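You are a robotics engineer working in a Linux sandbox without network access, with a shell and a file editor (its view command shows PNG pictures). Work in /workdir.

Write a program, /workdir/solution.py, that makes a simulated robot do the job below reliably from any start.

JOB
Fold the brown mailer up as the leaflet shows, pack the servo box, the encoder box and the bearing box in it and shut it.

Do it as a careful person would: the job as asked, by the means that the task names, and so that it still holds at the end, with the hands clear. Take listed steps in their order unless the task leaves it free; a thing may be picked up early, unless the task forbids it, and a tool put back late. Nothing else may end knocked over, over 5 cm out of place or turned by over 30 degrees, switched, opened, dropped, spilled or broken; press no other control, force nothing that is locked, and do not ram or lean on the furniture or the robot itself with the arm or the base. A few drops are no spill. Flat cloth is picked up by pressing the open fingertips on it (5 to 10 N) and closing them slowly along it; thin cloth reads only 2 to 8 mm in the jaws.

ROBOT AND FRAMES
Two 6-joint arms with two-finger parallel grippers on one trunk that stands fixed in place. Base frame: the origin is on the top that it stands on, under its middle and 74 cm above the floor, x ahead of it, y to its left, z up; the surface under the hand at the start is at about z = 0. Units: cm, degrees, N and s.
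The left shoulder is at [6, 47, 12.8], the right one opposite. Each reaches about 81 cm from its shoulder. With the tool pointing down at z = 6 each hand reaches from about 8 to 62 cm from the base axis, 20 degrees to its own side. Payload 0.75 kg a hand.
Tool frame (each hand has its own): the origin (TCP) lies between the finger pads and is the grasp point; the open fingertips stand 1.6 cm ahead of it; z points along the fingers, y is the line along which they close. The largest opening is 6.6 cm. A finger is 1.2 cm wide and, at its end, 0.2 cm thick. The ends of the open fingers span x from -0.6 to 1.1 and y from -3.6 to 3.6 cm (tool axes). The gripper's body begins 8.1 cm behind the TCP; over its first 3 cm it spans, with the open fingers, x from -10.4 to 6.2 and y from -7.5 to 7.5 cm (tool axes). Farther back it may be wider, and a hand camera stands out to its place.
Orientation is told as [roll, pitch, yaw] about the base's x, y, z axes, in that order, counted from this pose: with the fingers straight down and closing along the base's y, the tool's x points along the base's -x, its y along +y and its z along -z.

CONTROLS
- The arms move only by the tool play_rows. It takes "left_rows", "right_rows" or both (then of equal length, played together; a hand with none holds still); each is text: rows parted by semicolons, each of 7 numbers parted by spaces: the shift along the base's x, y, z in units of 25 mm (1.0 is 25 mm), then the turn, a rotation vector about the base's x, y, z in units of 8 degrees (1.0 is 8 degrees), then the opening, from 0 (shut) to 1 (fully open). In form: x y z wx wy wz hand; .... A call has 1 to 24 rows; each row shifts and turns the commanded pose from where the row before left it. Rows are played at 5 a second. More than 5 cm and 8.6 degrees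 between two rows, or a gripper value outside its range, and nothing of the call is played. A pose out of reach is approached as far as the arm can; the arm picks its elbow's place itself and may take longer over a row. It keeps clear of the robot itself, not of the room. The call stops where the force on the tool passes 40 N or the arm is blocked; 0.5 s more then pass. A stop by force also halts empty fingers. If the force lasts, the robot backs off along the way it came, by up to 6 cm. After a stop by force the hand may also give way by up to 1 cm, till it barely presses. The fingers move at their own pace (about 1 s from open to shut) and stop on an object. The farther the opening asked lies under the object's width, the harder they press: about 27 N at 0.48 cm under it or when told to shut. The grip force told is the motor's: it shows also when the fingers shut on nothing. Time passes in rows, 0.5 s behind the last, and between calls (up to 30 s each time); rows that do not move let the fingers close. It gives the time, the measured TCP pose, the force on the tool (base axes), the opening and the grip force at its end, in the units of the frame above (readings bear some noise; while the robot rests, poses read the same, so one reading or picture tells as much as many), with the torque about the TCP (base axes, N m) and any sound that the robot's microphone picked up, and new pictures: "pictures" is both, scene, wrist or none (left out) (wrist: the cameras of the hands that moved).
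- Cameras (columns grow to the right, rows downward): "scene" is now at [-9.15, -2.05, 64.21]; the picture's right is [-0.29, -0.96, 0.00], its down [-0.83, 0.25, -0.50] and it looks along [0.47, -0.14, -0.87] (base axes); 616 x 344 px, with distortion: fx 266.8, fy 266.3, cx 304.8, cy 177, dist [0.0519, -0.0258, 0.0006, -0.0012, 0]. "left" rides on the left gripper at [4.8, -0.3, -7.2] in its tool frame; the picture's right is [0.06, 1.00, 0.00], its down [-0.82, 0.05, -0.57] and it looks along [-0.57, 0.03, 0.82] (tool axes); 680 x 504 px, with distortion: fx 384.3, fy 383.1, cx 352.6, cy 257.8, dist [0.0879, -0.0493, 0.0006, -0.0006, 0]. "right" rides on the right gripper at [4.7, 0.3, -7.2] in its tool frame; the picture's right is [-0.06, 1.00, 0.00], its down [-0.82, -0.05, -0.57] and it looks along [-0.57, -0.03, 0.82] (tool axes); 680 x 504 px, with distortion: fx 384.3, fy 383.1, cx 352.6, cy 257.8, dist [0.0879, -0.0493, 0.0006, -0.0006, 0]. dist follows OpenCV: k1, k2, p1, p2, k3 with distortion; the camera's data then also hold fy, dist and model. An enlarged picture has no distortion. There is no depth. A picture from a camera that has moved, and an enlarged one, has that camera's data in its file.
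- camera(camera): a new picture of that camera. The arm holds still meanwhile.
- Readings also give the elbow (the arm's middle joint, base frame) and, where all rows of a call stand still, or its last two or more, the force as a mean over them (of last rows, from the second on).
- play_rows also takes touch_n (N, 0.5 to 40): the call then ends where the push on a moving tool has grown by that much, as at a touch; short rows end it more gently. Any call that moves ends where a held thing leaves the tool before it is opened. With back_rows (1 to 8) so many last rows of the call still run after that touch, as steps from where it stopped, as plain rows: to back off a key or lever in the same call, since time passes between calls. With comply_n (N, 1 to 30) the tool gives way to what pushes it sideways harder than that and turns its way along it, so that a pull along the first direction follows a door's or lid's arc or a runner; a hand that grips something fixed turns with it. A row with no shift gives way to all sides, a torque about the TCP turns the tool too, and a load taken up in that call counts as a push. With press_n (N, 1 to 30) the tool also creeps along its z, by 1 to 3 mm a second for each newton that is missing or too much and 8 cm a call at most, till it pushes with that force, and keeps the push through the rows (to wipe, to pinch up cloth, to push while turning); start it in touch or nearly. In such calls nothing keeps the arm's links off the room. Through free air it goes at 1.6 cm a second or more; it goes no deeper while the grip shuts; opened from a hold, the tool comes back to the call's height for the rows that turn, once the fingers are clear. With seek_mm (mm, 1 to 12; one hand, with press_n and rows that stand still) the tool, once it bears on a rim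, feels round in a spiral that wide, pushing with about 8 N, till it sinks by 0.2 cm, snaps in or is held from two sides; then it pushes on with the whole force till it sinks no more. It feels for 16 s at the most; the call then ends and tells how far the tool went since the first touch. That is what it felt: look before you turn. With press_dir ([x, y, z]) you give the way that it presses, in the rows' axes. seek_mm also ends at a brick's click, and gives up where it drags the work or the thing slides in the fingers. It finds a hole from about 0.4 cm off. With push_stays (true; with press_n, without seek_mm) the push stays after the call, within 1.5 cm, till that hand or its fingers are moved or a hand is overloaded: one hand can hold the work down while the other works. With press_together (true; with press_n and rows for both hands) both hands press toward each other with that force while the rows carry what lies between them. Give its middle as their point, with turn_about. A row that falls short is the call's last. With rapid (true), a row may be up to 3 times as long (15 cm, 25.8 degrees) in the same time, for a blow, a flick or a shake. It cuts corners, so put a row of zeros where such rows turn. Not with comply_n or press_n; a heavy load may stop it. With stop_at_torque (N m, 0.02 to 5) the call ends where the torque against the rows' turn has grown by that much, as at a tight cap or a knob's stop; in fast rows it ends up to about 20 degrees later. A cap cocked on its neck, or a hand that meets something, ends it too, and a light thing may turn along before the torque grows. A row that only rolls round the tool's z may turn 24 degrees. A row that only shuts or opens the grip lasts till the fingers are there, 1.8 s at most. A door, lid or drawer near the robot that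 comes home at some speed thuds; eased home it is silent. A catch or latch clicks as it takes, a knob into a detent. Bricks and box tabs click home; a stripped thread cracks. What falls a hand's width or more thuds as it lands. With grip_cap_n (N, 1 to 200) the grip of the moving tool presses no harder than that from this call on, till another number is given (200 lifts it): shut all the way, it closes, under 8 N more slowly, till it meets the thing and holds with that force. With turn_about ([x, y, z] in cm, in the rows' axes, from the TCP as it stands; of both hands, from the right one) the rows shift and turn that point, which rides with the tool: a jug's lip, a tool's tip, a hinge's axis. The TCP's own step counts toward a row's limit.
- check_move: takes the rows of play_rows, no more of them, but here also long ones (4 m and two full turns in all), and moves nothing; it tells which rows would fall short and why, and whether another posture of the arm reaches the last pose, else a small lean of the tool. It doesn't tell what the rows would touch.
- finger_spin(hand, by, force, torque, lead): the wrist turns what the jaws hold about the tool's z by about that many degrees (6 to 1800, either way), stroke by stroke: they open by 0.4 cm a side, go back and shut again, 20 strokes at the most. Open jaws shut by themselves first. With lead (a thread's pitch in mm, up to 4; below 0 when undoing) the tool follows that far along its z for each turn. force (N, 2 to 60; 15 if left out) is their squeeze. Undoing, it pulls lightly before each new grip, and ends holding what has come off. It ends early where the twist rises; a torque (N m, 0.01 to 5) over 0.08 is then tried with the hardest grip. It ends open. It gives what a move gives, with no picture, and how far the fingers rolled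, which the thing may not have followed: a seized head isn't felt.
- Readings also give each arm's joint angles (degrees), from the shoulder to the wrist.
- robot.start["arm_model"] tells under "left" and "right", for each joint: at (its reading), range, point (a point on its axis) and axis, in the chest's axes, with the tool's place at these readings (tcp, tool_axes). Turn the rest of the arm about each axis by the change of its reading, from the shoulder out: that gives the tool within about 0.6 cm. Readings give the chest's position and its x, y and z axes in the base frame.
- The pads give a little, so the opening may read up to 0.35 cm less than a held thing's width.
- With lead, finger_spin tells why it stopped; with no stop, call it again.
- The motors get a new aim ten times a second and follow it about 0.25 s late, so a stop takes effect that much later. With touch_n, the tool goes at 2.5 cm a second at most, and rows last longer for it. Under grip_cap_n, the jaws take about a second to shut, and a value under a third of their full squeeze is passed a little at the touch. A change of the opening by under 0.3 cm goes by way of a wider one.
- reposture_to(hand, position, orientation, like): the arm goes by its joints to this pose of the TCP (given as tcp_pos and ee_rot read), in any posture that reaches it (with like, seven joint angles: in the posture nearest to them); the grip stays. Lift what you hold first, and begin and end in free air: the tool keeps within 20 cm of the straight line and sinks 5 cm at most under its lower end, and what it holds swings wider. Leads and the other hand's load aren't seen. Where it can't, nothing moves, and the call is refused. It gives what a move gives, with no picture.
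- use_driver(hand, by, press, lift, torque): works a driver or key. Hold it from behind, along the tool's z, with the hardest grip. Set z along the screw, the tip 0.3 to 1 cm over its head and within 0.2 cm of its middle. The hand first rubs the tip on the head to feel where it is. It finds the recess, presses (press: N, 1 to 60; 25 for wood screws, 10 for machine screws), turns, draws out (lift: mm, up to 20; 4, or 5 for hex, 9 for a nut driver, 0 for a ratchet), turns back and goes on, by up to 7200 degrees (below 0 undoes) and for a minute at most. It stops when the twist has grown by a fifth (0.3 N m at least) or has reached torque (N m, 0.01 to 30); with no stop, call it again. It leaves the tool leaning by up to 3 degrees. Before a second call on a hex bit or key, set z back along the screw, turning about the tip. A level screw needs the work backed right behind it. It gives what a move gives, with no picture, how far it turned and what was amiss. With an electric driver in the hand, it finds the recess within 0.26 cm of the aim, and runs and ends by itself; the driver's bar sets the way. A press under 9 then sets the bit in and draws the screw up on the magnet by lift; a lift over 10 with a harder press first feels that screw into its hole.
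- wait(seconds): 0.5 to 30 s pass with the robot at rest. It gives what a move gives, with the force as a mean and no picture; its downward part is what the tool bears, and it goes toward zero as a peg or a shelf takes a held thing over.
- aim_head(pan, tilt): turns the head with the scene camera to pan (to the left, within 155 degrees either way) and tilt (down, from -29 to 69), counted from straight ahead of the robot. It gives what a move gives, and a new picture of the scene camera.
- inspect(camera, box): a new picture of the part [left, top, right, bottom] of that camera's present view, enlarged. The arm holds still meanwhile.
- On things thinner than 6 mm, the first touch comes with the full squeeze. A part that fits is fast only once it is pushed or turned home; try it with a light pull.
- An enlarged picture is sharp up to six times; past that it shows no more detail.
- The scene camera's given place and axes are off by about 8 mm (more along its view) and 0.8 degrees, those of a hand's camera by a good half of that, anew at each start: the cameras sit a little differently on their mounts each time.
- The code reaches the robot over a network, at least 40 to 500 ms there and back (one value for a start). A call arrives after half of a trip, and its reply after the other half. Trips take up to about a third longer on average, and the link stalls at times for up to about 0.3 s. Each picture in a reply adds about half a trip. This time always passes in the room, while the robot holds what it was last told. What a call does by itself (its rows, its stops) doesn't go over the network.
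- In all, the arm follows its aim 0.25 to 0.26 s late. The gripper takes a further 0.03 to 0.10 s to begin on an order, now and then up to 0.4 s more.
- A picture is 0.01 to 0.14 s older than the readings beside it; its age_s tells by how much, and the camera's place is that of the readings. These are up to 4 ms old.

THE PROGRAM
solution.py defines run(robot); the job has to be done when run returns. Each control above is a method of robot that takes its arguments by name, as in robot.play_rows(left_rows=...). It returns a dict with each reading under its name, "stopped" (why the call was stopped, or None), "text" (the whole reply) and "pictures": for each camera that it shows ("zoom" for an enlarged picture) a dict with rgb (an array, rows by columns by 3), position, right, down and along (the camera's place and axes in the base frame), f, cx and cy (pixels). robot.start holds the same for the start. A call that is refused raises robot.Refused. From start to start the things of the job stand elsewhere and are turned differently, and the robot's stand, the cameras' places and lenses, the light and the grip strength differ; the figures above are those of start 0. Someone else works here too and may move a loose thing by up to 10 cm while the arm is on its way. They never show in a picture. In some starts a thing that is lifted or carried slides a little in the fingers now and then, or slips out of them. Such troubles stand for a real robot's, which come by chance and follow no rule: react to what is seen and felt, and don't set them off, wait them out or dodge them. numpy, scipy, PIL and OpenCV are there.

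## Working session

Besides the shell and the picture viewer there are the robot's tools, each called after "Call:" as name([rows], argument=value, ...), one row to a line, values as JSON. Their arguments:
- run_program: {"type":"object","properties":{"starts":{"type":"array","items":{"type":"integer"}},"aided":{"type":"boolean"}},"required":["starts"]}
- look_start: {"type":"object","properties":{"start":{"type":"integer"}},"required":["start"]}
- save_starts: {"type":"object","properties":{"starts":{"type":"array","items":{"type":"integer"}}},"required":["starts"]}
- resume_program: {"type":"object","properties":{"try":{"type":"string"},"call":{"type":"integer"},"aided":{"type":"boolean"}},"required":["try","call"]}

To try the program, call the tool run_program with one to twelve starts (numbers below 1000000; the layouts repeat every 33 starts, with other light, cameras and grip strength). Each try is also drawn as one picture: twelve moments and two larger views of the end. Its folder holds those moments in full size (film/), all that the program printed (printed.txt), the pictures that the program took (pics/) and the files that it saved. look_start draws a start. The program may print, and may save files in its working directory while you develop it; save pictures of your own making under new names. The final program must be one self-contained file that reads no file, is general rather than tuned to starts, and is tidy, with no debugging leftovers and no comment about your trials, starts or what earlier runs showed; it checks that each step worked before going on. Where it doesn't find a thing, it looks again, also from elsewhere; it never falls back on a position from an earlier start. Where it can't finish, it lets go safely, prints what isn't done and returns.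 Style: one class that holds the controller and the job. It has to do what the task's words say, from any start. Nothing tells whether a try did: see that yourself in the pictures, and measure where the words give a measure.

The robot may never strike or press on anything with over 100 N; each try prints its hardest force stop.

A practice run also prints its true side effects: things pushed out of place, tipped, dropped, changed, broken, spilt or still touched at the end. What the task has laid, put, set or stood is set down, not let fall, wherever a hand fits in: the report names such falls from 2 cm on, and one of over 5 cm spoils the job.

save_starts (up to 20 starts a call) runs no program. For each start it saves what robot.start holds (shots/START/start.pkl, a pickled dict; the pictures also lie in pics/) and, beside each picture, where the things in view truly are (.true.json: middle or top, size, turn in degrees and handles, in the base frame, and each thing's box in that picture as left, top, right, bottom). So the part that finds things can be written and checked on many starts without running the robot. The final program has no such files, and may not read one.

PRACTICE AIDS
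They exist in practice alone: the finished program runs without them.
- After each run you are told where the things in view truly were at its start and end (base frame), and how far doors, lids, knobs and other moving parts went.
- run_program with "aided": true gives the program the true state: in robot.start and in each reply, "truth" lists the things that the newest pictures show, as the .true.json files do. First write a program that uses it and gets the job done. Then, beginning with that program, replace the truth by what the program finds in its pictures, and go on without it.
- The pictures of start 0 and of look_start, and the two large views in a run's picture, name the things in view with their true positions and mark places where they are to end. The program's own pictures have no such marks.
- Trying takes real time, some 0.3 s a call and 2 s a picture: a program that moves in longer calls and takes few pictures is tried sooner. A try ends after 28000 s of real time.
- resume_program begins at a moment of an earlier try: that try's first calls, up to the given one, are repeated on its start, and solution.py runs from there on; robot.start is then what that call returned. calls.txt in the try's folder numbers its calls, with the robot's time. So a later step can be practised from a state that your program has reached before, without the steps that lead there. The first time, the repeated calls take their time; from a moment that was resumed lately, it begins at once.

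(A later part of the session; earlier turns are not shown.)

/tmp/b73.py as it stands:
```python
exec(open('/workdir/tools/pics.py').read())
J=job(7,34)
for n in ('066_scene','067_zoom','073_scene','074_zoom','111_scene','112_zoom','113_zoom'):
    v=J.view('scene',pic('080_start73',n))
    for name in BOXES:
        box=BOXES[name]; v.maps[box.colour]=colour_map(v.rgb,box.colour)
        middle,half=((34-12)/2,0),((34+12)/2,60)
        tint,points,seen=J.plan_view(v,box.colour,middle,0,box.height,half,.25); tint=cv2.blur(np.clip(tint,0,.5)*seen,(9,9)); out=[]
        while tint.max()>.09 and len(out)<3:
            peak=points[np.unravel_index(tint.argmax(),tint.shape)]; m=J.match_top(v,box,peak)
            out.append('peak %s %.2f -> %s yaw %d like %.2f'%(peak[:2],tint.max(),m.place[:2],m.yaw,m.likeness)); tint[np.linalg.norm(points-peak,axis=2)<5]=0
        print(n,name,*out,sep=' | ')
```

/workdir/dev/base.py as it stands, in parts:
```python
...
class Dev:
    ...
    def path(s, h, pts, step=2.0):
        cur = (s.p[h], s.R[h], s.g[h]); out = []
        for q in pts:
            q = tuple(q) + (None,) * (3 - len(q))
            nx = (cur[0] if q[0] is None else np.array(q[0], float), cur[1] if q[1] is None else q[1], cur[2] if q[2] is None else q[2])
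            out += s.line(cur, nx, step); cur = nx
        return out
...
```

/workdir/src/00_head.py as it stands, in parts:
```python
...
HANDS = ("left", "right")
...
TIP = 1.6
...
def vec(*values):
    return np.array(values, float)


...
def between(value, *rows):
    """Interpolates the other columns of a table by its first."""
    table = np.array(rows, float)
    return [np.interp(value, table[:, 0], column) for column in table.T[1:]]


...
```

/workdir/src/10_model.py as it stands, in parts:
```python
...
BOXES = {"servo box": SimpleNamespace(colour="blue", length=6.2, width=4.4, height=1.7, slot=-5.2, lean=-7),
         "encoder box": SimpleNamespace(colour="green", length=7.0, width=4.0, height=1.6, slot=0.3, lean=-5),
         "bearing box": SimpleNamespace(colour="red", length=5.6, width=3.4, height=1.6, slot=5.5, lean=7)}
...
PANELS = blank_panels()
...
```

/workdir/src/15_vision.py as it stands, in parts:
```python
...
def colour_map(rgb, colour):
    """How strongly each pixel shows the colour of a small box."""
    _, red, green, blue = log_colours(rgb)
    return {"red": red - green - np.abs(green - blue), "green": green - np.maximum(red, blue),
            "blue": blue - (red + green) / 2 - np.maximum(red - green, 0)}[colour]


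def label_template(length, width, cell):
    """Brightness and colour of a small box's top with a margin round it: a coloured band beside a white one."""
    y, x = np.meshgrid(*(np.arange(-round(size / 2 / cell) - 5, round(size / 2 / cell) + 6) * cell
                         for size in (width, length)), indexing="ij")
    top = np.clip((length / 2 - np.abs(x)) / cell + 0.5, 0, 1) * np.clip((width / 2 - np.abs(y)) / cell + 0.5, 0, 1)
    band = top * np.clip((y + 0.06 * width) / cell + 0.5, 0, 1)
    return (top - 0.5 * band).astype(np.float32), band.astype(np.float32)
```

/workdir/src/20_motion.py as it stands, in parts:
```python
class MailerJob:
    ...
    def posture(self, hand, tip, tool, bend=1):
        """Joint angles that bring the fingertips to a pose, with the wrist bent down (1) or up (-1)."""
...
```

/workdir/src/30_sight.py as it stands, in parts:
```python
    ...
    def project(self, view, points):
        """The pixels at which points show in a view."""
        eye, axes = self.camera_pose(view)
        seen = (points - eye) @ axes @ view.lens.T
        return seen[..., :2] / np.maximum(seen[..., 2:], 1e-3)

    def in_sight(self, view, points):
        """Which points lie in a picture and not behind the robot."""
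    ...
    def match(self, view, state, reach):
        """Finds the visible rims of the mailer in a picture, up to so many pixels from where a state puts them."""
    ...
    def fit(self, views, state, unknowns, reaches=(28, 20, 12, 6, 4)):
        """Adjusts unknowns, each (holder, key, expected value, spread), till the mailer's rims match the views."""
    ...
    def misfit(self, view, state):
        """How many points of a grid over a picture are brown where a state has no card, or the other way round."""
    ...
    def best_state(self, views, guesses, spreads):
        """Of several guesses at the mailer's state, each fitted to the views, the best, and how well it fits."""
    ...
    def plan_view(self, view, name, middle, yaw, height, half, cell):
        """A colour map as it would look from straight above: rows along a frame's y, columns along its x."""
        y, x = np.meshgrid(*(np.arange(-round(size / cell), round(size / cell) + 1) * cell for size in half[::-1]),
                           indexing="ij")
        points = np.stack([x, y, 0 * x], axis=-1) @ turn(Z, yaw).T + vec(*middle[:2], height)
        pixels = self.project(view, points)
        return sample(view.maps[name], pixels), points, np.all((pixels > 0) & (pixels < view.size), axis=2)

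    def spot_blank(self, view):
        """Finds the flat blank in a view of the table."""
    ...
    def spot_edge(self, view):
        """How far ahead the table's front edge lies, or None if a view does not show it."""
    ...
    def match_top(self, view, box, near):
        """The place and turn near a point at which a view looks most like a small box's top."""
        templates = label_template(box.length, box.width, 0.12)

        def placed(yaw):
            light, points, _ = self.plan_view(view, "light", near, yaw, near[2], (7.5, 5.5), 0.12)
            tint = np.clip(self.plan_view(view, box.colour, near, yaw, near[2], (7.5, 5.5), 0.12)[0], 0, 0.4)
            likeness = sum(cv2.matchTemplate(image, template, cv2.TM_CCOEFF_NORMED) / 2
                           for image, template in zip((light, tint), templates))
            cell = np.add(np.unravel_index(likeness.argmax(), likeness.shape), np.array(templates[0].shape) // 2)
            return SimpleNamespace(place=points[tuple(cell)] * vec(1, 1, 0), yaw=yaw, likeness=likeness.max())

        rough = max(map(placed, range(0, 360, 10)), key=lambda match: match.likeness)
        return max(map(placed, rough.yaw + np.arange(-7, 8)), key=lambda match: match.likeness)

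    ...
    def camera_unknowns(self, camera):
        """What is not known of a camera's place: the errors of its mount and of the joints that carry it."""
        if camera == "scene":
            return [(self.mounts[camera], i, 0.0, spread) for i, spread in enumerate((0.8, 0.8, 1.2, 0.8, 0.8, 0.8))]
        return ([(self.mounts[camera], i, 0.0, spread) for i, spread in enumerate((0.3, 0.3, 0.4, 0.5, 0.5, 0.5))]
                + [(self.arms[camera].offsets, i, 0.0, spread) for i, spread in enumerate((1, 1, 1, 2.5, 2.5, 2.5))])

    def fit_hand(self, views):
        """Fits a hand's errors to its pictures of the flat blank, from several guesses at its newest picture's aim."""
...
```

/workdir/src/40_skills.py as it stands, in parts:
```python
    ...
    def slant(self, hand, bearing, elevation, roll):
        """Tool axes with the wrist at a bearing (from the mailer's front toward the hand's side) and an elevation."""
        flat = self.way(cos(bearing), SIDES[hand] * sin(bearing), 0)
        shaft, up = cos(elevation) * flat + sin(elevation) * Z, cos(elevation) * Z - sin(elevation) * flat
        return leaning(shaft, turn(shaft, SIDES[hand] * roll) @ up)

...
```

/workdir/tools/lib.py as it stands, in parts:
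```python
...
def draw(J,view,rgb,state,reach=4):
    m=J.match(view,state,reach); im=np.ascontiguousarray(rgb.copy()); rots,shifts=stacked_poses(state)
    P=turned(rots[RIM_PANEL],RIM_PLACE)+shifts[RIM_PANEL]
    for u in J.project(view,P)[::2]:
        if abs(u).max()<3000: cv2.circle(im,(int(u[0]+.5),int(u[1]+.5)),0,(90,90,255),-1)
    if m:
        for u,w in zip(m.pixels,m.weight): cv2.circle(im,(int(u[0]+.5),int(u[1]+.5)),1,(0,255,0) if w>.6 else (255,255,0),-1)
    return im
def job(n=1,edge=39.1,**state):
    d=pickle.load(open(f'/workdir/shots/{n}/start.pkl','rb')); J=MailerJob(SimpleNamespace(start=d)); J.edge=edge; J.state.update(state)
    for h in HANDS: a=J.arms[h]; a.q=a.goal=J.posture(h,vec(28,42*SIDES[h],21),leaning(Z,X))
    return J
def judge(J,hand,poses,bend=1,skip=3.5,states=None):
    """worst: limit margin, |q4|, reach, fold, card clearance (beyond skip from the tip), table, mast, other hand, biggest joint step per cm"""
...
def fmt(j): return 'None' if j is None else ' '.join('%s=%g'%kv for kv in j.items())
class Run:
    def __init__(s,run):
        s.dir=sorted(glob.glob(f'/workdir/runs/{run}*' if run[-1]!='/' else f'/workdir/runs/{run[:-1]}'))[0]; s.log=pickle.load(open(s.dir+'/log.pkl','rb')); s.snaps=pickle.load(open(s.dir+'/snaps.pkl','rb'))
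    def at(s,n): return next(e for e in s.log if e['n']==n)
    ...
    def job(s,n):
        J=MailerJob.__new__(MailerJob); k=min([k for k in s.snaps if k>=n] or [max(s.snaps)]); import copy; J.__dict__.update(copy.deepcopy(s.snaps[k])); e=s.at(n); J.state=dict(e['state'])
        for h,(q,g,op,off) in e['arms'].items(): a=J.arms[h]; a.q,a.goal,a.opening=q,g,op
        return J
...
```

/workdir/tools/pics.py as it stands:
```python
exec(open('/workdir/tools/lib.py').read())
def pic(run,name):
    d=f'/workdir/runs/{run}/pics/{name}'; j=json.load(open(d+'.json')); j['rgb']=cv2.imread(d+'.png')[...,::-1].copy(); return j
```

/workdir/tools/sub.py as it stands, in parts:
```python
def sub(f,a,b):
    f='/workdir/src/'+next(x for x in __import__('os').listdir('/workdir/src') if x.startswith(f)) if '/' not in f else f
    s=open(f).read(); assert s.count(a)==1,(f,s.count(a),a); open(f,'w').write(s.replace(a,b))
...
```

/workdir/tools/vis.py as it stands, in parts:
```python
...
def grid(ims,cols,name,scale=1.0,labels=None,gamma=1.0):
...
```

```bash
cd /workdir; cat >> tools/pics.py <<'EOF'
import os
def replay(run,start,edge=None):
    """job calibrated offline from the pictures of a final-build run"""
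    J=job(start); names=sorted(os.path.basename(f)[:-4] for f in glob.glob(f'/workdir/runs/{run}/pics/*.png'))
    home={h:J.arms[h].q.copy() for h in HANDS}
    def view(n,keep=False):
        p=pic(run,n); cam=n[4:].replace('zoom','scene')
        if not keep:
            for h in HANDS: J.arms[h].q=home[h]
        if cam in HANDS:
            c=J.cameras[cam]; tool=Rotation.from_matrix(np.column_stack([p[k] for k in ('right','down','along')])@c.axes.T).as_matrix(); tcp=vec(*p['position'])-tool@c.eye
            a=J.arms[cam]; off=a.offsets.copy(); a.offsets[:]=0; a.q=J.posture(cam,tcp+TIP*tool[:,2],tool); a.offsets[:]=off; a.opening=6.6
        return J.view(cam,p)
    J.overview=view('001_scene'); J.state,_=J.spot_blank(J.overview)
    place=[(J.state,k,J.state[k],5) for k in ('x','y','yaw')]; J.fit([J.overview],J.state,place+J.camera_unknowns('scene'),(8,4,4))
    rest=names[names.index('001_scene')+1:]; views=[view(rest[0])]
    for k,h in enumerate(HANDS):
        own=[]
        for n in rest[1+9*k:10+9*k]: own.append(view(n)); J.fit_hand(own)
        views+=own
    views.append(view(rest[19]))
    un=[(J.state,k,J.state[k],5) for k in ('x','y','yaw')]+[u for c in J.mounts for u in J.camera_unknowns(c)]
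    J.fit(views,J.state,un,(12,8,5,4,4)); J.edge=J.spot_edge(views[-1]) or edge
    print('supports',np.round([getattr(J.match(v,J.state,4),'support',0) for v in views],2),'edge',J.edge,J.mounts['scene'])
    return J,view
EOF
cat > /tmp/c32.py <<'EOF'
exec(open('/workdir/tools/pics.py').read())
J,view=replay('080_start32',32)
J.state.update({n:90 for n in PANELS},x=24,y=-3,yaw=0,back=91,lid=91,tuck=89,**{f'{h} top':81 for h in HANDS},**{f'{h} inner':99 for h in HANDS})
ims=[]
for a,b in (('689_right','690_zoom'),('711_right','712_zoom'),('733_right','734_zoom')):
    V=[view(a),view(b,True)]
    ajar=((0,62),(20,65),(38,68),(56,55),(70,102),(80,97)); sp=dict(x=4,y=4,yaw=12,lid=15,tuck=15)
    for g in [{}]+[dict(lid=l,tuck=t) for l,t in ajar[-2:]]:
        s={**J.state,**g}; sc,su=J.fit(V,s,[(s,k,s[k],v) for k,v in sp.items()])
        print(a,g,{k:round(s[k],1) for k in sp},'score %.0f sup %.2f'%(sc,su),[J.misfit(v,s) for v in V],[round(J.match(v,s,4).support,2) for v in V])
        if not g and len(ims)<4: ims+=[cv2.resize(draw(J,v,v.rgb,s),(900,600)) for v in V]
grid(ims,2,'s')
EOF
time python3 /tmp/c32.py
```

```text
supports [0.93 0.98 0.97 0.98 0.97 0.94 0.98 0.96 0.83 0.95 0.71 0.87 0.96 0.93 0.85 0.96 0.98 0.35 0.94 0.94] edge 38.4 [-0.35  1.55 -0.12  0.48  0.12 -1.34]
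689_right {} {'x': np.float64(23.9), 'y': np.float64(-2.5), 'yaw': np.float64(0.3), 'lid': np.float64(84.7), 'tuck': np.float64(90.4)} score 323 sup 0.88 [np.int64(19), np.int64(9)] [np.float64(0.92), np.float64(0.84)]
689_right {'lid': 70, 'tuck': 102} {'x': np.float64(23.9), 'y': np.float64(-2.5), 'yaw': np.float64(0.3), 'lid': np.float64(84.7), 'tuck': np.float64(90.4)} score 323 sup 0.88 [np.int64(19), np.int64(9)] [np.float64(0.92), np.float64(0.84)]
689_right {'lid': 80, 'tuck': 97} {'x': np.float64(23.9), 'y': np.float64(-2.5), 'yaw': np.float64(0.3), 'lid': np.float64(84.7), 'tuck': np.float64(90.4)} score 323 sup 0.88 [np.int64(19), np.int64(9)] [np.float64(0.92), np.float64(0.84)]
711_right {} {'x': np.float64(23.9), 'y': np.float64(-2.5), 'yaw': np.float64(0.4), 'lid': np.float64(84.5), 'tuck': np.float64(90.8)} score 324 sup 0.88 [np.int64(13), np.int64(5)] [np.float64(0.89), np.float64(0.88)]
711_right {'lid': 70, 'tuck': 102} {'x': np.float64(23.9), 'y': np.float64(-2.5), 'yaw': np.float64(0.4), 'lid': np.float64(84.4), 'tuck': np.float64(90.8)} score 324 sup 0.88 [np.int64(13), np.int64(5)] [np.float64(0.89), np.float64(0.88)]
711_right {'lid': 80, 'tuck': 97} {'x': np.float64(23.9), 'y': np.float64(-2.5), 'yaw': np.float64(0.4), 'lid': np.float64(84.5), 'tuck': np.float64(90.8)} score 324 sup 0.88 [np.int64(13), np.int64(5)] [np.float64(0.89), np.float64(0.88)]
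733_right {} {'x': np.float64(24.0), 'y': np.float64(-2.4), 'yaw': np.float64(0.4), 'lid': np.float64(84.6), 'tuck': np.float64(90.6)} score 326 sup 0.89 [np.int64(15), np.int64(6)] [np.float64(0.91), np.float64(0.87)]
733_right {'lid': 70, 'tuck': 102} {'x': np.float64(24.0), 'y': np.float64(-2.4), 'yaw': np.float64(0.4), 'lid': np.float64(84.5), 'tuck': np.float64(90.6)} score 328 sup 0.89 [np.int64(15), np.int64(6)] [np.float64(0.91), np.float64(0.87)]
733_right {'lid': 80, 'tuck': 97} {'x': np.float64(24.0), 'y': np.float64(-2.4), 'yaw': np.float64(0.4), 'lid': np.float64(84.6), 'tuck': np.float64(90.6)} score 326 sup 0.89 [np.int64(15), np.int64(6)] [np.float64(0.91), np.float64(0.87)]
real	0m17.487s
user	0m16.586s
sys	0m0.368s
```

View /workdir/view/s.png

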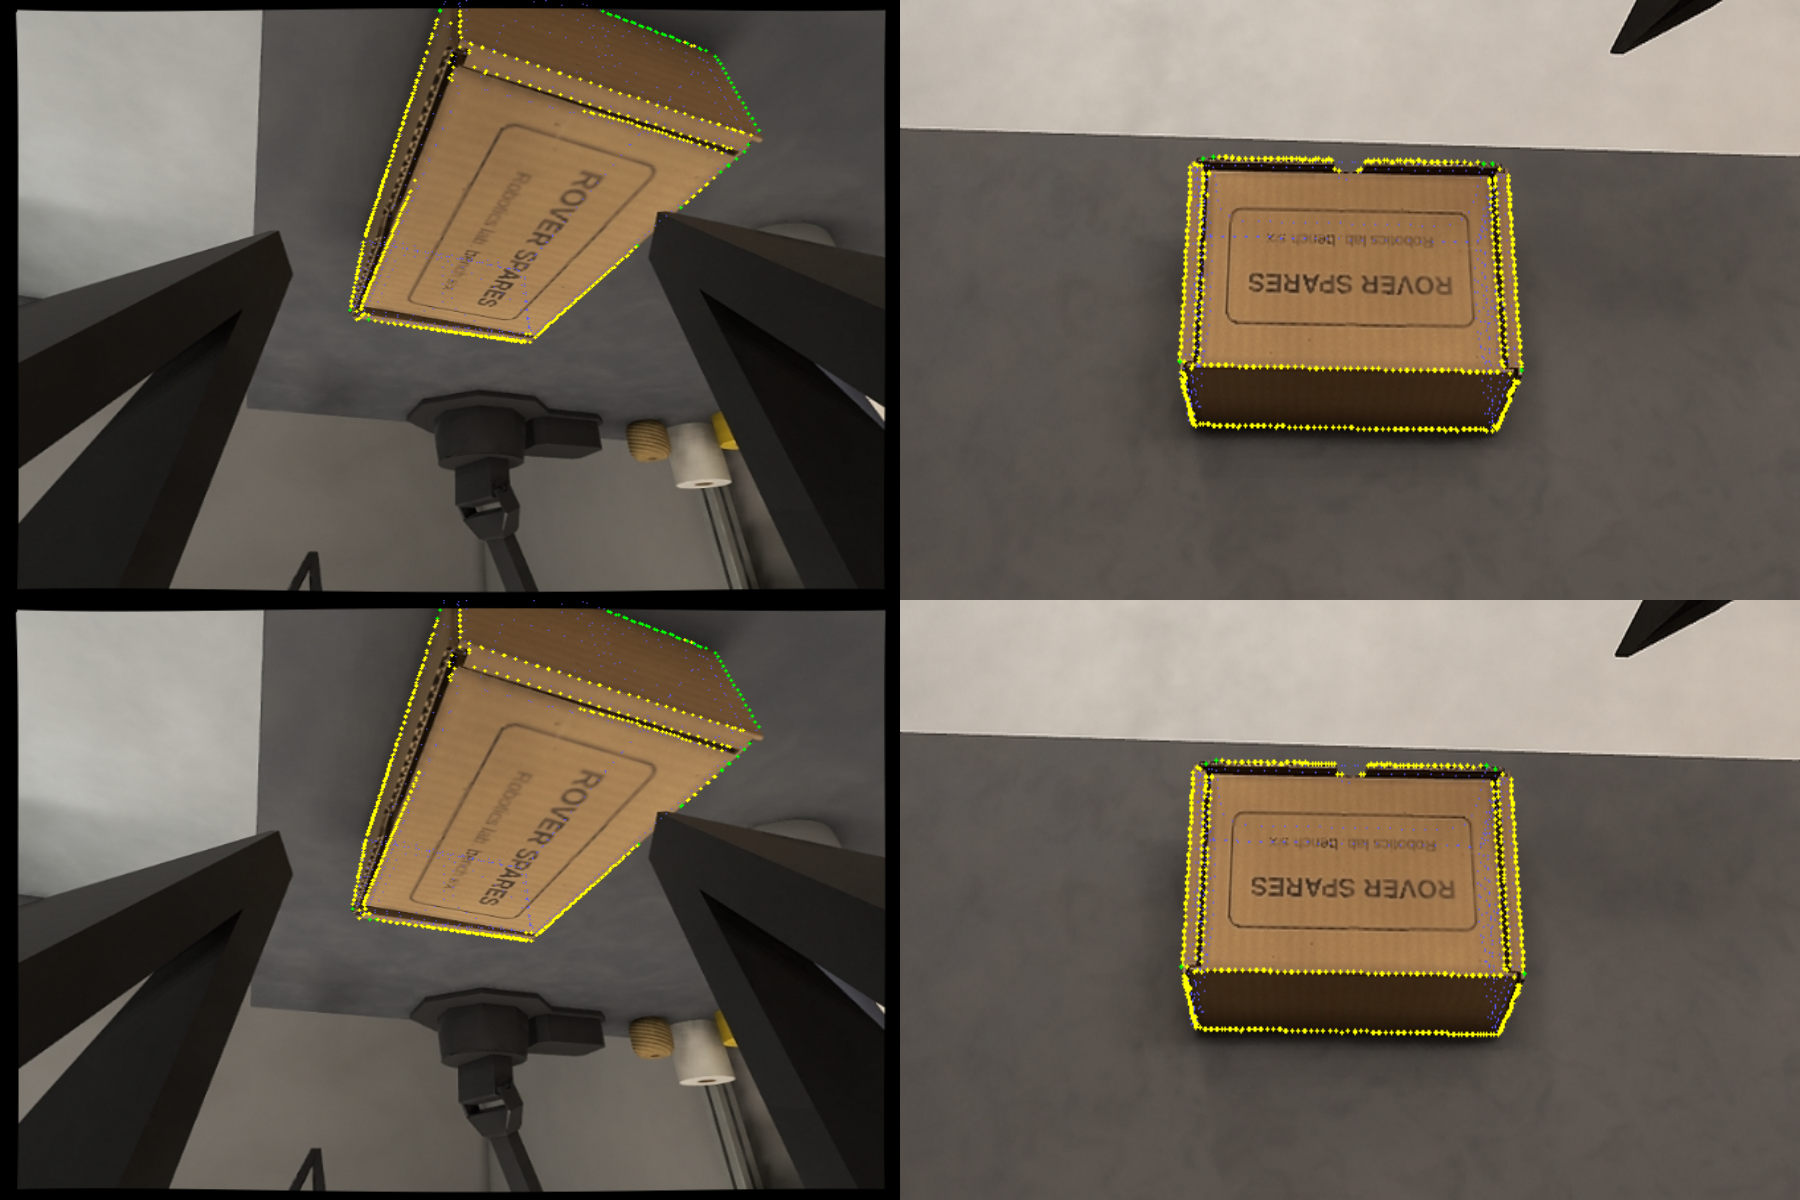

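```bash
cd /workdir; cat tools/sub.py; cat > /tmp/edit1.py <<'EOF'
exec(open('/workdir/tools/sub.py').read())
sub('30','''            tint = np.clip(self.plan_view(view, box.colour, near, yaw, near[2], (7.5, 5.5), 0.12)[0], 0, 0.4)
            likeness = sum(cv2.matchTemplate(image, template, cv2.TM_CCOEFF_NORMED) / 2
                           for image, template in zip((light, tint), templates))
''','''            tint = np.clip(self.plan_view(view, box.colour, near, yaw, near[2], (7.5, 5.5), 0.12)[0], 0, 0.4)
            likeness = sum(cv2.matchTemplate(image, template, cv2.TM_CCOEFF_NORMED) / 2
                           for image, template in zip((light, tint), templates))
            likeness *= np.minimum(cv2.matchTemplate(tint, templates[1] / templates[1].sum(), cv2.TM_CCORR) / 0.1, 1)
''')
sub('30','''"""The place and turn near a point at which a view looks most like a small box's top."""''','''"""The place and turn near a point at which a view shows the pattern and the colour of a small box's top."""''')
EOF
python3 /tmp/edit1.py
cat > /tmp/gate.py <<'EOF'
exec(open('/workdir/tools/lib.py').read())
import os
rows=[]
ds=[d for d in sorted(glob.glob('/workdir/runs/0[67]*')) if os.path.exists(d+'/log.pkl') and d>='/workdir/runs/064']
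for d in ds[int(sys.argv[1])::2]:
    R=Run(os.path.basename(d)+'/'); out={}
    for e in R.log:
        if not e['pictures'] or len(e['pictures'])>1 or not ({'find_boxes','pick','stow'}&set(e['who'])): continue
        J=R.job(e['n']); v,_=R.view(J,e)
        for t in e.get('truth',[]):
            if t['name'] in BOXES and t['centre'][2]<1.5:
                box=BOXES[t['name']]; c=vec(*t['centre'][:2],t['centre'][2]+box.height/2); px=J.project(v,c[None])[0]
                if not (np.all(px>50) and np.all(px<v.size-50) and J.in_sight(v,c[None])[0]): continue
                if v.camera=='scene' and t['centre'][2]>1: continue
                v.maps[box.colour]=colour_map(v.rgb,box.colour); T=label_template(box.length,box.width,.12)[1]
                tint=np.clip(J.plan_view(v,box.colour,c,t['yaw'],c[2],(box.length/2+1.8,box.width/2+1.8),.12)[0],0,.4)
                out.setdefault((v.camera=='scene',box.colour),[]).append(cv2.matchTemplate(tint,T/T.sum(),cv2.TM_CCORR).max())
    print(os.path.basename(d),' '.join('%s%s %.2f/%.2f'%('S' if k[0] else 'h',k[1][0],min(v),np.median(v)) for k,v in sorted(out.items())),flush=True)
EOF
cat > /tmp/shut.py <<'EOF'
exec(open('/workdir/tools/pics.py').read())
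def test(J,V,tag):
    ajar=((0,62),(20,65),(38,68),(56,55),(70,102),(80,97)); G=[{}]+[dict(lid=l,tuck=t) for l,t in ajar]; out=[]
    for extra in ({},dict(front=3)):
        J.state.update(lid=91,tuck=89,front=88 if extra else 89.5)
        s,su=J.best_state(V,G,dict(x=4,y=4,yaw=12,lid=15,tuck=15,**extra)); out.append('lid %.1f tuck %.1f front %.1f sup %.2f'%(s['lid'],s['tuck'],s['front'],su))
    print(tag,*out,sep=' | ',flush=True)
if sys.argv[1]=='0':
    J,view=replay('080_start32',32)
    J.state.update({n:90 for n in PANELS},x=24,y=-3,yaw=0,back=91,**{f'{h} top':81 for h in HANDS},**{f'{h} inner':99 for h in HANDS})
    for a,b in (('689_right','690_zoom'),('733_right','734_zoom')): test(J,[view(a),view(b,True)],a)
ds=[d for d in sorted(glob.glob('/workdir/runs/0[67]*')) if os.path.exists(d+'/log.pkl') and d>='/workdir/runs/064']
for d in ds[int(sys.argv[1])::2]:
    R=Run(os.path.basename(d)+'/')
    es=[e for e in R.log if e['pictures'] and e['state']['lid']==91 and e['state']['tuck']==89 and e['args'].get('camera')=='right']
    for e in es:
        J=R.job(e['n']); e2=R.at(e['n']+1); T=e2['true']
        test(J,[R.view(J,e)[0],R.view(J,e2)[0]],os.path.basename(d)+' true %.0f %.0f %.0f'%(T['lid'],T['tuck'],T['front']))
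EOF
(timeout 170 python3 /tmp/gate.py 0 > /tmp/g0.txt; timeout 100 python3 /tmp/shut.py 0 > /tmp/s0.txt) & (timeout 170 python3 /tmp/gate.py 1 > /tmp/g1.txt; timeout 100 python3 /tmp/shut.py 1 > /tmp/s1.txt); wait; cat /tmp/g0.txt /tmp/g1.txt /tmp/s0.txt /tmp/s1.txt; python3 /tmp/b73.py | grep bearing | cut -c1-200
```

```text
def sub(f,a,b):
    f='/workdir/src/'+next(x for x in __import__('os').listdir('/workdir/src') if x.startswith(f)) if '/' not in f else f
    s=open(f).read(); assert s.count(a)==1,(f,s.count(a),a); open(f,'w').write(s.replace(a,b))
def cut(f,a,b,new):
    f='/workdir/src/'+next(x for x in __import__('os').listdir('/workdir/src') if x.startswith(f)) if '/' not in f else f
    s=open(f).read(); assert s.count(a)==1,(f,s.count(a),a); i=s.index(a); j=s.index(b,i+1) if b else len(s); open(f,'w').write(s[:i]+new+s[j:])
064_start0 hb 0.21/0.31 hg 0.26/0.26 hr 0.35/0.35
064_start13 hb 0.29/0.32 hg 0.23/0.27 hr 0.24/0.35
064_start16 hb 0.20/0.31 hg 0.24/0.28 hr 0.26/0.36
064_start2 hb 0.24/0.32 hg 0.22/0.26 hr 0.26/0.35
064_start5 hb 0.30/0.32 hg 0.24/0.26 hr 0.31/0.35
064_start7 hb 0.31/0.33 hg 0.25/0.28 hr 0.35/0.36
065_start34 hb 0.29/0.30 hg 0.26/0.26 hr 0.29/0.35 Sb 0.35/0.35 Sg 0.25/0.29 Sr 0.39/0.39
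065_start39 hb 0.05/0.29 hg 0.21/0.26 hr 0.32/0.35 Sb 0.33/0.34 Sg 0.25/0.26 Sr 0.39/0.39
065_start41 hb 0.28/0.31 hg 0.25/0.26 hr 0.28/0.35 Sb 0.29/0.29 Sg 0.22/0.22 Sr 0.39/0.40
065_start43 hb 0.27/0.31 hg 0.21/0.28 hr 0.35/0.36 Sb 0.33/0.34 Sg 0.26/0.26 Sr 0.37/0.39
065_start48 hb 0.32/0.33 hg 0.23/0.28 hr 0.32/0.35 Sb 0.36/0.36 Sg 0.24/0.24 Sr 0.39/0.39
065_start52 hb 0.28/0.32 hg 0.21/0.27 hr 0.32/0.35 Sb 0.31/0.33 Sg 0.23/0.23 Sr 0.40/0.40
067_start36 
069_start67 hg 0.26/0.27 hr 0.35/0.35 Sb 0.35/0.35 Sg 0.25/0.29 Sr 0.39/0.39
069_start70 hb 0.31/0.32 hg 0.27/0.29 hr 0.28/0.35 Sb 0.32/0.33 Sg 0.22/0.24 Sr 0.39/0.40
069_start78 hb 0.33/0.33 hg 0.23/0.26 hr 0.25/0.35 Sb 0.32/0.32 Sg 0.25/0.27 Sr 0.40/0.40
070_start104 hb 0.29/0.32 hg 0.22/0.27 hr 0.28/0.35 Sb 0.36/0.36 Sg 0.21/0.27 Sr 0.40/0.40
070_start67 hg 0.26/0.27 hr 0.35/0.35 Sb 0.35/0.35 Sg 0.25/0.30 Sr 0.39/0.39
070_start70 hb 0.29/0.32 hg 0.23/0.29 hr 0.31/0.35 Sb 0.31/0.33 Sg 0.23/0.25 Sr 0.39/0.40
070_start84 hb 0.30/0.32 hg 0.24/0.27 hr 0.25/0.36 Sb 0.35/0.35 Sg 0.27/0.30 Sr 0.39/0.39
071_start68 
073_start68 
075_start102 hb 0.28/0.31 hg 0.23/0.26 hr 0.29/0.35 Sb 0.30/0.32 Sg 0.23/0.29 Sr 0.40/0.40
075_start106 hb 0.29/0.31 hg 0.21/0.24 hr 0.35/0.35 Sb 0.35/0.35 Sg 0.27/0.27 Sr 0.39/0.40
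075_start108 hb 0.18/0.26 hg 0.24/0.28 hr 0.26/0.36 Sb 0.29/0.29 Sg 0.25/0.27 Sr 0.40/0.40
075_start67 hb 0.30/0.32 hg 0.23/0.26 hr 0.24/0.35 Sb 0.35/0.35 Sg 0.25/0.30 Sr 0.39/0.39
075_start70 hb 0.29/0.32 hg 0.22/0.29 hr 0.31/0.35 Sb 0.32/0.35 Sg 0.23/0.24 Sr 0.38/0.40
078_start20 hb 0.32/0.32 hg 0.26/0.26 hr 0.35/0.35 Sb 0.32/0.32 Sg 0.26/0.27 Sr 0.40/0.40
064_start12 hb 0.26/0.32 hg 0.23/0.27 hr 0.22/0.35
064_start14 hb 0.27/0.31 hg 0.23/0.26 hr 0.29/0.35
064_start18 hb 0.29/0.33 hg 0.23/0.26 hr 0.25/0.35
064_start4 hb 0.30/0.32 hg 0.15/0.27 hr 0.31/0.36
064_start6 hb 0.27/0.31 hg 0.20/0.27 hr 0.27/0.35
065_start0 hb 0.31/0.31 hg 0.24/0.26 hr 0.21/0.35 Sb 0.35/0.36 Sg 0.24/0.30 Sr 0.40/0.40
065_start36 hb 0.25/0.32 hg 0.19/0.27 hr 0.24/0.35 Sb 0.31/0.32 Sg 0.23/0.29 Sr 0.40/0.40
065_start40 hb 0.29/0.32 hg 0.24/0.29 hr 0.36/0.36 Sb 0.34/0.34 Sg 0.28/0.28 Sr 0.39/0.39
065_start42 hb 0.25/0.26 hg 0.23/0.26 hr 0.24/0.35 Sb 0.30/0.30 Sg 0.26/0.29 Sr 0.40/0.40
065_start44 hb 0.23/0.32 hg 0.23/0.26 hr 0.18/0.35 Sb 0.35/0.35 Sg 0.20/0.23 Sr 0.40/0.40
065_start50 hb 0.31/0.32 hg 0.20/0.28 hr 0.26/0.36 Sb 0.35/0.37 Sg 0.21/0.21 Sr 0.39/0.40
066_start36 
068_start36 
069_start68 hg 0.24/0.24 hr 0.35/0.35 Sb 0.28/0.28 Sg 0.22/0.22 Sr 0.36/0.37
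069_start71 hb 0.28/0.31 hg 0.26/0.27 hr 0.35/0.35 Sb 0.35/0.35 Sg 0.20/0.24 Sr 0.07/0.40
069_start84 hb 0.31/0.33 hg 0.27/0.27 hr 0.35/0.36 Sb 0.35/0.35 Sg 0.27/0.29 Sr 0.39/0.40
070_start36 hb 0.24/0.31 hg 0.20/0.28 hr 0.19/0.35 Sb 0.31/0.31 Sg 0.23/0.29 Sr 0.40/0.40
070_start68 hg 0.25/0.25 hr 0.34/0.35 Sb 0.28/0.28 Sg 0.22/0.22 Sr 0.36/0.37
070_start78 hb 0.33/0.33 hg 0.26/0.26 hr 0.35/0.35 Sb 0.32/0.32 Sg 0.27/0.28 Sr 0.40/0.40
070_start99 hb 0.31/0.31 hg 0.26/0.27 hr 0.35/0.35 Sb 0.34/0.35 Sg 0.24/0.29 Sr 0.39/0.40
072_start68 
074_start68 
075_start105 hb 0.28/0.30 hg 0.23/0.26 hr 0.30/0.35 Sb 0.31/0.33 Sg 0.22/0.22 Sr 0.37/0.37
075_start107 hb 0.27/0.31 hg 0.25/0.27 hr 0.19/0.36 Sb 0.30/0.32 Sg 0.23/0.23 Sr 0.39/0.40
075_start109 hb 0.31/0.32 hg 0.27/0.28 hr 0.35/0.35 Sb 0.33/0.34 Sg 0.25/0.26 Sr 0.39/0.39
075_start68 hb 0.28/0.29 hg 0.25/0.25 hr 0.26/0.35 Sb 0.28/0.28 Sg 0.22/0.24 Sr 0.36/0.36
075_start78 hb 0.26/0.31 hg 0.23/0.26 hr 0.23/0.35 Sb 0.32/0.33 Sg 0.27/0.28 Sr 0.39/0.40
079_start20 hb 0.24/0.27 hg 0.20/0.22 hr 0.12/0.15 Sb 0.32/0.32 Sg 0.28/0.28 Sr 0.40/0.40
supports [0.93 0.98 0.97 0.98 0.97 0.94 0.98 0.96 0.83 0.95 0.71 0.87 0.96 0.93 0.85 0.96 0.98 0.35 0.94 0.94] edge 38.4 [-0.35  1.55 -0.12  0.48  0.12 -1.34]
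689_right | lid 84.7 tuck 90.4 front 89.5 sup 0.89 | lid 89.8 tuck 87.0 front 86.6 sup 0.88
733_right | lid 84.6 tuck 90.6 front 89.5 sup 0.90 | lid 89.7 tuck 87.2 front 86.3 sup 0.90
064_start13 true 91 89 89 | lid 91.0 tuck 90.3 front 89.5 sup 0.93 | lid 87.2 tuck 88.5 front 89.5 sup 0.89
064_start16 true 91 89 89 | lid 87.3 tuck 88.7 front 89.5 sup 0.89 | lid 87.3 tuck 88.7 front 89.7 sup 0.90
064_start2 true 91 89 88 | lid 86.7 tuck 89.0 front 89.5 sup 0.87 | lid 90.6 tuck 91.4 front 88.7 sup 0.90
064_start5 true 91 89 89 | lid 87.7 tuck 88.8 front 89.5 sup 0.94 | lid 87.6 tuck 88.8 front 89.3 sup 0.94
064_start7 true 91 89 89 | lid 91.2 tuck 89.3 front 89.5 sup 0.93 | lid 89.0 tuck 87.5 front 90.5 sup 0.92
065_start34 true 91 89 89 | lid 90.9 tuck 89.3 front 89.5 sup 0.92 | lid 88.1 tuck 88.2 front 89.9 sup 0.88
065_start39 true 91 89 89 | lid 87.2 tuck 88.2 front 89.5 sup 0.76 | lid 87.3 tuck 96.1 front 89.6 sup 0.76
065_start41 true 91 89 89 | lid 88.8 tuck 93.8 front 89.5 sup 0.89 | lid 88.9 tuck 87.2 front 90.2 sup 0.89
065_start43 true 91 89 89 | lid 87.4 tuck 88.5 front 89.5 sup 0.89 | lid 87.1 tuck 88.6 front 89.5 sup 0.89
065_start48 true 91 89 89 | lid 91.0 tuck 89.4 front 89.5 sup 0.94 | lid 89.4 tuck 87.1 front 90.1 sup 0.92
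065_start52 true 91 89 89 | lid 91.1 tuck 89.6 front 89.5 sup 0.92 | lid 89.0 tuck 87.2 front 90.1 sup 0.92
069_start70 true 89 91 88 | lid 87.5 tuck 88.4 front 89.5 sup 0.89 | lid 87.5 tuck 88.4 front 89.9 sup 0.89
069_start78 true 91 89 89 | lid 91.3 tuck 89.9 front 89.5 sup 0.93 | lid 91.3 tuck 85.3 front 89.7 sup 0.92
070_start104 true 91 89 89 | lid 89.4 tuck 87.4 front 89.5 sup 0.95 | lid 89.3 tuck 87.4 front 89.5 sup 0.95
070_start70 true 91 89 89 | lid 88.5 tuck 87.5 front 89.5 sup 0.92 | lid 88.5 tuck 87.6 front 89.8 sup 0.92
070_start84 true 91 89 89 | lid 87.8 tuck 88.3 front 89.5 sup 0.85 | lid 88.1 tuck 88.1 front 90.0 sup 0.86
075_start102 true 91 89 89 | lid 88.9 tuck 88.3 front 89.5 sup 0.92 | lid 88.9 tuck 87.2 front 89.4 sup 0.93
075_start106 true 91 89 89 | lid 91.2 tuck 90.1 front 89.5 sup 0.95 | lid 88.1 tuck 87.9 front 89.9 sup 0.92
075_start108 true 91 89 89 | lid 88.0 tuck 90.2 front 89.5 sup 0.88 | lid 88.2 tuck 87.7 front 89.7 sup 0.89
075_start67 true 91 89 89 | lid 91.2 tuck 87.1 front 89.5 sup 0.94 | lid 88.5 tuck 87.5 front 90.0 sup 0.93
075_start70 true 91 89 88 | lid 85.9 tuck 89.3 front 89.5 sup 0.90 | lid 90.5 tuck 86.2 front 88.4 sup 0.92
064_start12 true 91 89 89 | lid 91.3 tuck 88.1 front 89.5 sup 0.93 | lid 89.1 tuck 91.4 front 89.9 sup 0.92
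064_start14 true 91 89 89 | lid 87.3 tuck 88.5 front 89.5 sup 0.90 | lid 87.6 tuck 89.0 front 89.7 sup 0.90
064_start18 true 91 89 89 | lid 88.1 tuck 88.1 front 89.5 sup 0.89 | lid 88.2 tuck 88.1 front 89.8 sup 0.90
064_start4 true 91 89 89 | lid 88.4 tuck 89.4 front 89.5 sup 0.89 | lid 88.3 tuck 87.6 front 89.9 sup 0.89
064_start6 true 91 89 89 | lid 87.3 tuck 88.8 front 89.5 sup 0.75 | lid 87.2 tuck 94.6 front 89.7 sup 0.75
065_start0 true 91 89 89 | lid 90.9 tuck 89.7 front 89.5 sup 0.91 | lid 88.5 tuck 87.7 front 89.9 sup 0.88
065_start36 true 91 89 89 | lid 87.5 tuck 88.1 front 89.5 sup 0.87 | lid 87.5 tuck 88.1 front 89.5 sup 0.87
065_start40 true 91 89 89 | lid 91.0 tuck 90.7 front 89.5 sup 0.93 | lid 87.9 tuck 88.1 front 90.1 sup 0.89
065_start42 true 91 89 89 | lid 87.7 tuck 87.8 front 89.5 sup 0.86 | lid 87.6 tuck 87.9 front 89.7 sup 0.86
065_start44 true 91 89 89 | lid 90.0 tuck 88.4 front 89.5 sup 0.87 | lid 89.9 tuck 86.7 front 89.3 sup 0.87
065_start50 true 91 89 89 | lid 88.1 tuck 88.1 front 89.5 sup 0.92 | lid 88.3 tuck 89.6 front 89.8 sup 0.93
070_start36 true 91 89 89 | lid 87.4 tuck 88.2 front 89.5 sup 0.90 | lid 87.3 tuck 88.3 front 89.5 sup 0.90
075_start105 true 91 89 89 | lid 87.1 tuck 88.5 front 89.5 sup 0.79 | lid 87.1 tuck 88.5 front 89.2 sup 0.79
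075_start107 true 91 89 89 | lid 87.4 tuck 92.0 front 89.5 sup 0.86 | lid 87.3 tuck 95.8 front 89.5 sup 0.86
075_start68 true 91 89 89 | lid 87.8 tuck 90.4 front 89.5 sup 0.87 | lid 87.9 tuck 90.3 front 89.6 sup 0.87
075_start78 true 91 89 89 | lid 91.3 tuck 89.9 front 89.5 sup 0.92 | lid 89.4 tuck 95.6 front 90.0 sup 0.92
079_start20 true 91 89 89 | lid 88.5 tuck 87.4 front 89.5 sup 0.85 | lid 88.4 tuck 95.2 front 89.6 sup 0.85
066_scene | bearing box | peak [29.   23.25] 0.48 -> [30.32 25.29] yaw 90 like 0.66 | peak [29.25 28.25] 0.22 -> [30.38 25.27] yaw 91 like 0.66
067_zoom | bearing box | peak [29.25 23.  ] 0.47 -> [30.29 25.18] yaw 91 like 0.66 | peak [29.25 28.  ] 0.24 -> [30.31 25.16] yaw 92 like 0.66
073_scene | bearing box | peak [29.   23.25] 0.48 -> [30.34 25.24] yaw 93 like 0.65 | peak [29.25 28.25] 0.22 -> [30.31 25.29] yaw 92 like 0.65
074_zoom | bearing box | peak [29.25 23.  ] 0.46 -> [30.29 25.18] yaw 91 like 0.66 | peak [29.25 28.  ] 0.24 -> [30.31 25.16] yaw 92 like 0.66
111_scene | bearing box | peak [29.   23.25] 0.48 -> [30.37 25.22] yaw 92 like 0.65 | peak [29.25 28.25] 0.22 -> [30.31 25.29] yaw 92 like 0.65
112_zoom | bearing box | peak [29.25 23.  ] 0.47 -> [30.29 25.18] yaw 91 like 0.66 | peak [29.25 28.  ] 0.23 -> [30.31 25.16] yaw 92 like 0.66
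113_zoom | bearing box | peak [29.25 26.75] 0.47 -> [30.33 25.19] yaw 90 like 0.66 | peak [29.25 21.75] 0.23 -> [30.33 25.23] yaw 90 like 0.66
```

```bash
cd /workdir; cat > /tmp/scan2.py <<'EOF'
exec(open('/workdir/tools/lib.py').read())
for edge in (29,34,36,38,40):
    pl=between(edge,(33,24.3,-14,-11),(41,31.3,-17,-2))
    J=job(4,edge,x=pl[0],y=pl[1],yaw=pl[2])
    S=[dict(back=b,lid=l,**{'right wing':w}) for b,l in ((50,0),(90,0),(110,0),(125,3),(140,5),(152,6),(160,6)) for w in (0,-8)]
    for x,y,b,e,r in ((2.5,-16,80,48,30),(2.5,-17,52,42,75),(2.5,-17,52,44,60),(2.5,-16.8,52,44,45),(2.5,-17,55,45,45),(3.5,-17,55,46,45),(3.5,-17,55,46,60),(3.5,-16.8,58,47,50),(3,-16.5,68,47,40)):
        tool=J.slant('right',b,e,r); tip=J.at(x,y,.6)
        print(edge,x,y,b,e,r,fmt(judge(J,'right',[(tip,tool,0)]*len(S),states=S)), np.round(J.posture('right',tip,tool)))
EOF
python3 /tmp/scan2.py | sed 's/mast=.*step=0//'
```

```text
29 2.5 -16 80 48 30 lim=21.4 q4=45.1 reach=18 fold=156.6 card=0.4 table=2  [   8.   -4.  157.   69.   45. -109.]
29 2.5 -17 52 42 75 lim=35.4 q4=63.3 reach=25 fold=142.6 card=1.4 table=1.6  [  4.   9. 143.  50.  63. -76.]
29 2.5 -17 52 44 60 lim=35.1 q4=61.9 reach=24.8 fold=142.9 card=1.1 table=1.7  [  5.   8. 143.  49.  62. -89.]
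29 2.5 -16.8 52 44 45 lim=35.2 q4=61.7 reach=24.9 fold=142.8 card=0 table=1.7  [   5.    8.  143.   49.   62. -104.]
29 2.5 -17 55 45 45 lim=33.4 q4=59.9 reach=24 fold=144.6 card=0 table=1.8  [   5.    6.  145.   50.   60. -103.]
29 3.5 -17 55 46 45 lim=35.3 q4=60 reach=24.9 fold=142.7 card=0.7 table=1.8  [   5.    7.  143.   49.   60. -101.]
29 3.5 -17 55 46 60 lim=35.3 q4=60 reach=24.9 fold=142.7 card=1.4 table=1.9  [  5.   7. 143.  49.  60. -86.]
29 3.5 -16.8 58 47 50 lim=33.8 q4=57.8 reach=24.2 fold=144.2 card=1 table=1.9  [  5.   5. 144.  51.  58. -94.]
29 3 -16.5 68 47 40 lim=27.9 q4=52.7 reach=21.3 fold=150.1 card=0.3 table=1.9  [   5.    1.  150.   58.   53. -103.]
34 2.5 -16 80 48 30 lim=24.2 q4=46.6 reach=19.4 fold=153.8 card=0.4 table=2  [   6.   -2.  154.   66.   47. -109.]
34 2.5 -17 52 42 75 lim=38.5 q4=64.8 reach=26.4 fold=139.5 card=1.4 table=1.6  [  3.  11. 140.  48.  65. -75.]
34 2.5 -17 52 44 60 lim=38.1 q4=63.4 reach=26.3 fold=139.9 card=1.1 table=1.7  [  4.  10. 140.  47.  63. -89.]
34 2.5 -16.8 52 44 45 lim=38.2 q4=63.3 reach=26.3 fold=139.8 card=0 table=1.7  [   4.   10.  140.   47.   63. -104.]
34 2.5 -17 55 45 45 lim=36.4 q4=61.4 reach=25.5 fold=141.6 card=0 table=1.8  [   4.    8.  142.   49.   61. -102.]
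34 3.5 -17 55 46 45 lim=38.3 q4=61.5 reach=26.4 fold=139.7 card=0.7 table=1.8  [   4.    8.  140.   47.   61. -101.]
34 3.5 -17 55 46 60 lim=38.3 q4=61.5 reach=26.4 fold=139.7 card=1.4 table=1.9  [  4.   8. 140.  47.  61. -86.]
34 3.5 -16.8 58 47 50 lim=36.8 q4=59.3 reach=25.6 fold=141.2 card=1 table=1.9  [  4.   7. 141.  49.  59. -94.]
34 3 -16.5 68 47 40 lim=30.9 q4=54.1 reach=22.7 fold=147.1 card=0.3 table=1.9  [   4.    3.  147.   56.   54. -103.]
36 2.5 -16 80 48 30 lim=29.9 q4=49.5 reach=22.3 fold=148.1 card=0.4 table=2  [   3.    2.  148.   61.   50. -109.]
36 2.5 -17 52 42 75 lim=44.8 q4=68 reach=29.4 fold=133.2 card=1.4 table=1.6  [  2.  14. 133.  45.  68. -75.]
36 2.5 -17 52 44 60 lim=44.3 q4=66.6 reach=29.2 fold=133.7 card=1.1 table=1.7  [  3.  13. 134.  44.  67. -88.]
36 2.5 -16.8 52 44 45 lim=44.4 q4=66.5 reach=29.2 fold=133.6 card=0 table=1.7  [   3.   13.  134.   44.   66. -103.]
36 2.5 -17 55 45 45 lim=42.6 q4=64.5 reach=28.4 fold=135.4 card=0 table=1.8  [   2.   12.  135.   45.   65. -102.]
36 3.5 -17 55 46 45 lim=44.5 q4=64.6 reach=29.3 fold=133.5 card=0.7 table=1.8  [   3.   12.  133.   44.   65. -100.]
36 3.5 -17 55 46 60 lim=44.5 q4=64.6 reach=29.3 fold=133.5 card=1.4 table=1.9  [  2.  12. 133.  44.  65. -85.]
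36 3.5 -16.8 58 47 50 lim=42.9 q4=62.4 reach=28.5 fold=135.1 card=1 table=1.9  [  3.  11. 135.  46.  62. -94.]
36 3 -16.5 68 47 40 lim=36.8 q4=57 reach=25.6 fold=141.2 card=0.3 table=1.9  [   2.    7.  141.   52.   57. -102.]
38 2.5 -16 80 48 30 lim=35.8 q4=52.4 reach=25.1 fold=142.2 card=0.4 table=2  [   1.    6.  142.   57.   52. -108.]
38 2.5 -17 52 42 75 lim=51.2 q4=71.4 reach=32.3 fold=126.8 card=1.4 table=1.6  [  1.  18. 127.  42.  71. -74.]
38 2.5 -17 52 44 60 lim=50.7 q4=69.9 reach=32.1 fold=127.3 card=1.1 table=1.7  [  2.  17. 127.  41.  70. -88.]
38 2.5 -16.8 52 44 45 lim=50.8 q4=69.8 reach=32.1 fold=127.2 card=0 table=1.7  [   2.   17.  127.   41.   70. -102.]
38 2.5 -17 55 45 45 lim=48.9 q4=67.8 reach=31.3 fold=129.1 card=0 table=1.8  [   1.   15.  129.   42.   68. -101.]
38 3.5 -17 55 46 45 lim=50.9 q4=67.9 reach=32.2 fold=127.1 card=0.7 table=1.8  [   2.   16.  127.   41.   68. -100.]
38 3.5 -17 55 46 60 lim=50.9 q4=67.9 reach=32.2 fold=127.1 card=1.4 table=1.9  [  2.  16. 127.  41.  68. -85.]
38 3.5 -16.8 58 47 50 lim=49.2 q4=65.6 reach=31.4 fold=128.8 card=1 table=1.9  [  2.  14. 129.  43.  66. -93.]
38 3 -16.5 68 47 40 lim=43 q4=60.1 reach=28.6 fold=135 card=0.3 table=1.9  [   1.   11.  135.   49.   60. -101.]
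40 2.5 -16 80 48 30 lim=41.9 q4=55.4 reach=28.1 fold=136.1 card=0.4 table=2  [  -0.   10.  136.   54.   55. -107.]
40 2.5 -17 52 42 75 lim=48.5 q4=74.9 reach=35.3 fold=120.1 card=1.4 table=1.6  [  0.  21. 120.  39.  75. -73.]
40 2.5 -17 52 44 60 lim=49.7 q4=73.4 reach=35 fold=120.7 card=1.1 table=1.7  [  1.  20. 121.  38.  73. -87.]
40 2.5 -16.8 52 44 45 lim=49.7 q4=73.3 reach=35 fold=120.6 card=0 table=1.7  [   1.   20.  121.   39.   73. -102.]
40 2.5 -17 55 45 45 lim=51.2 q4=71.2 reach=34.2 fold=122.5 card=0 table=1.8  [   1.   19.  122.   40.   71. -101.]
40 3.5 -17 55 46 45 lim=50.5 q4=71.3 reach=35.1 fold=120.5 card=0.7 table=1.8  [  1.  19. 120.  39.  71. -99.]
40 3.5 -17 55 46 60 lim=50.5 q4=71.3 reach=35.1 fold=120.5 card=1.4 table=1.9  [  1.  20. 120.  39.  71. -84.]
40 3.5 -16.8 58 47 50 lim=51.9 q4=69 reach=34.3 fold=122.2 card=1 table=1.9  [  1.  18. 122.  40.  69. -93.]
40 3 -16.5 68 47 40 lim=49.4 q4=63.3 reach=31.5 fold=128.6 card=0.3 table=1.9  [  -0.   14.  129.   46.   63. -101.]
```

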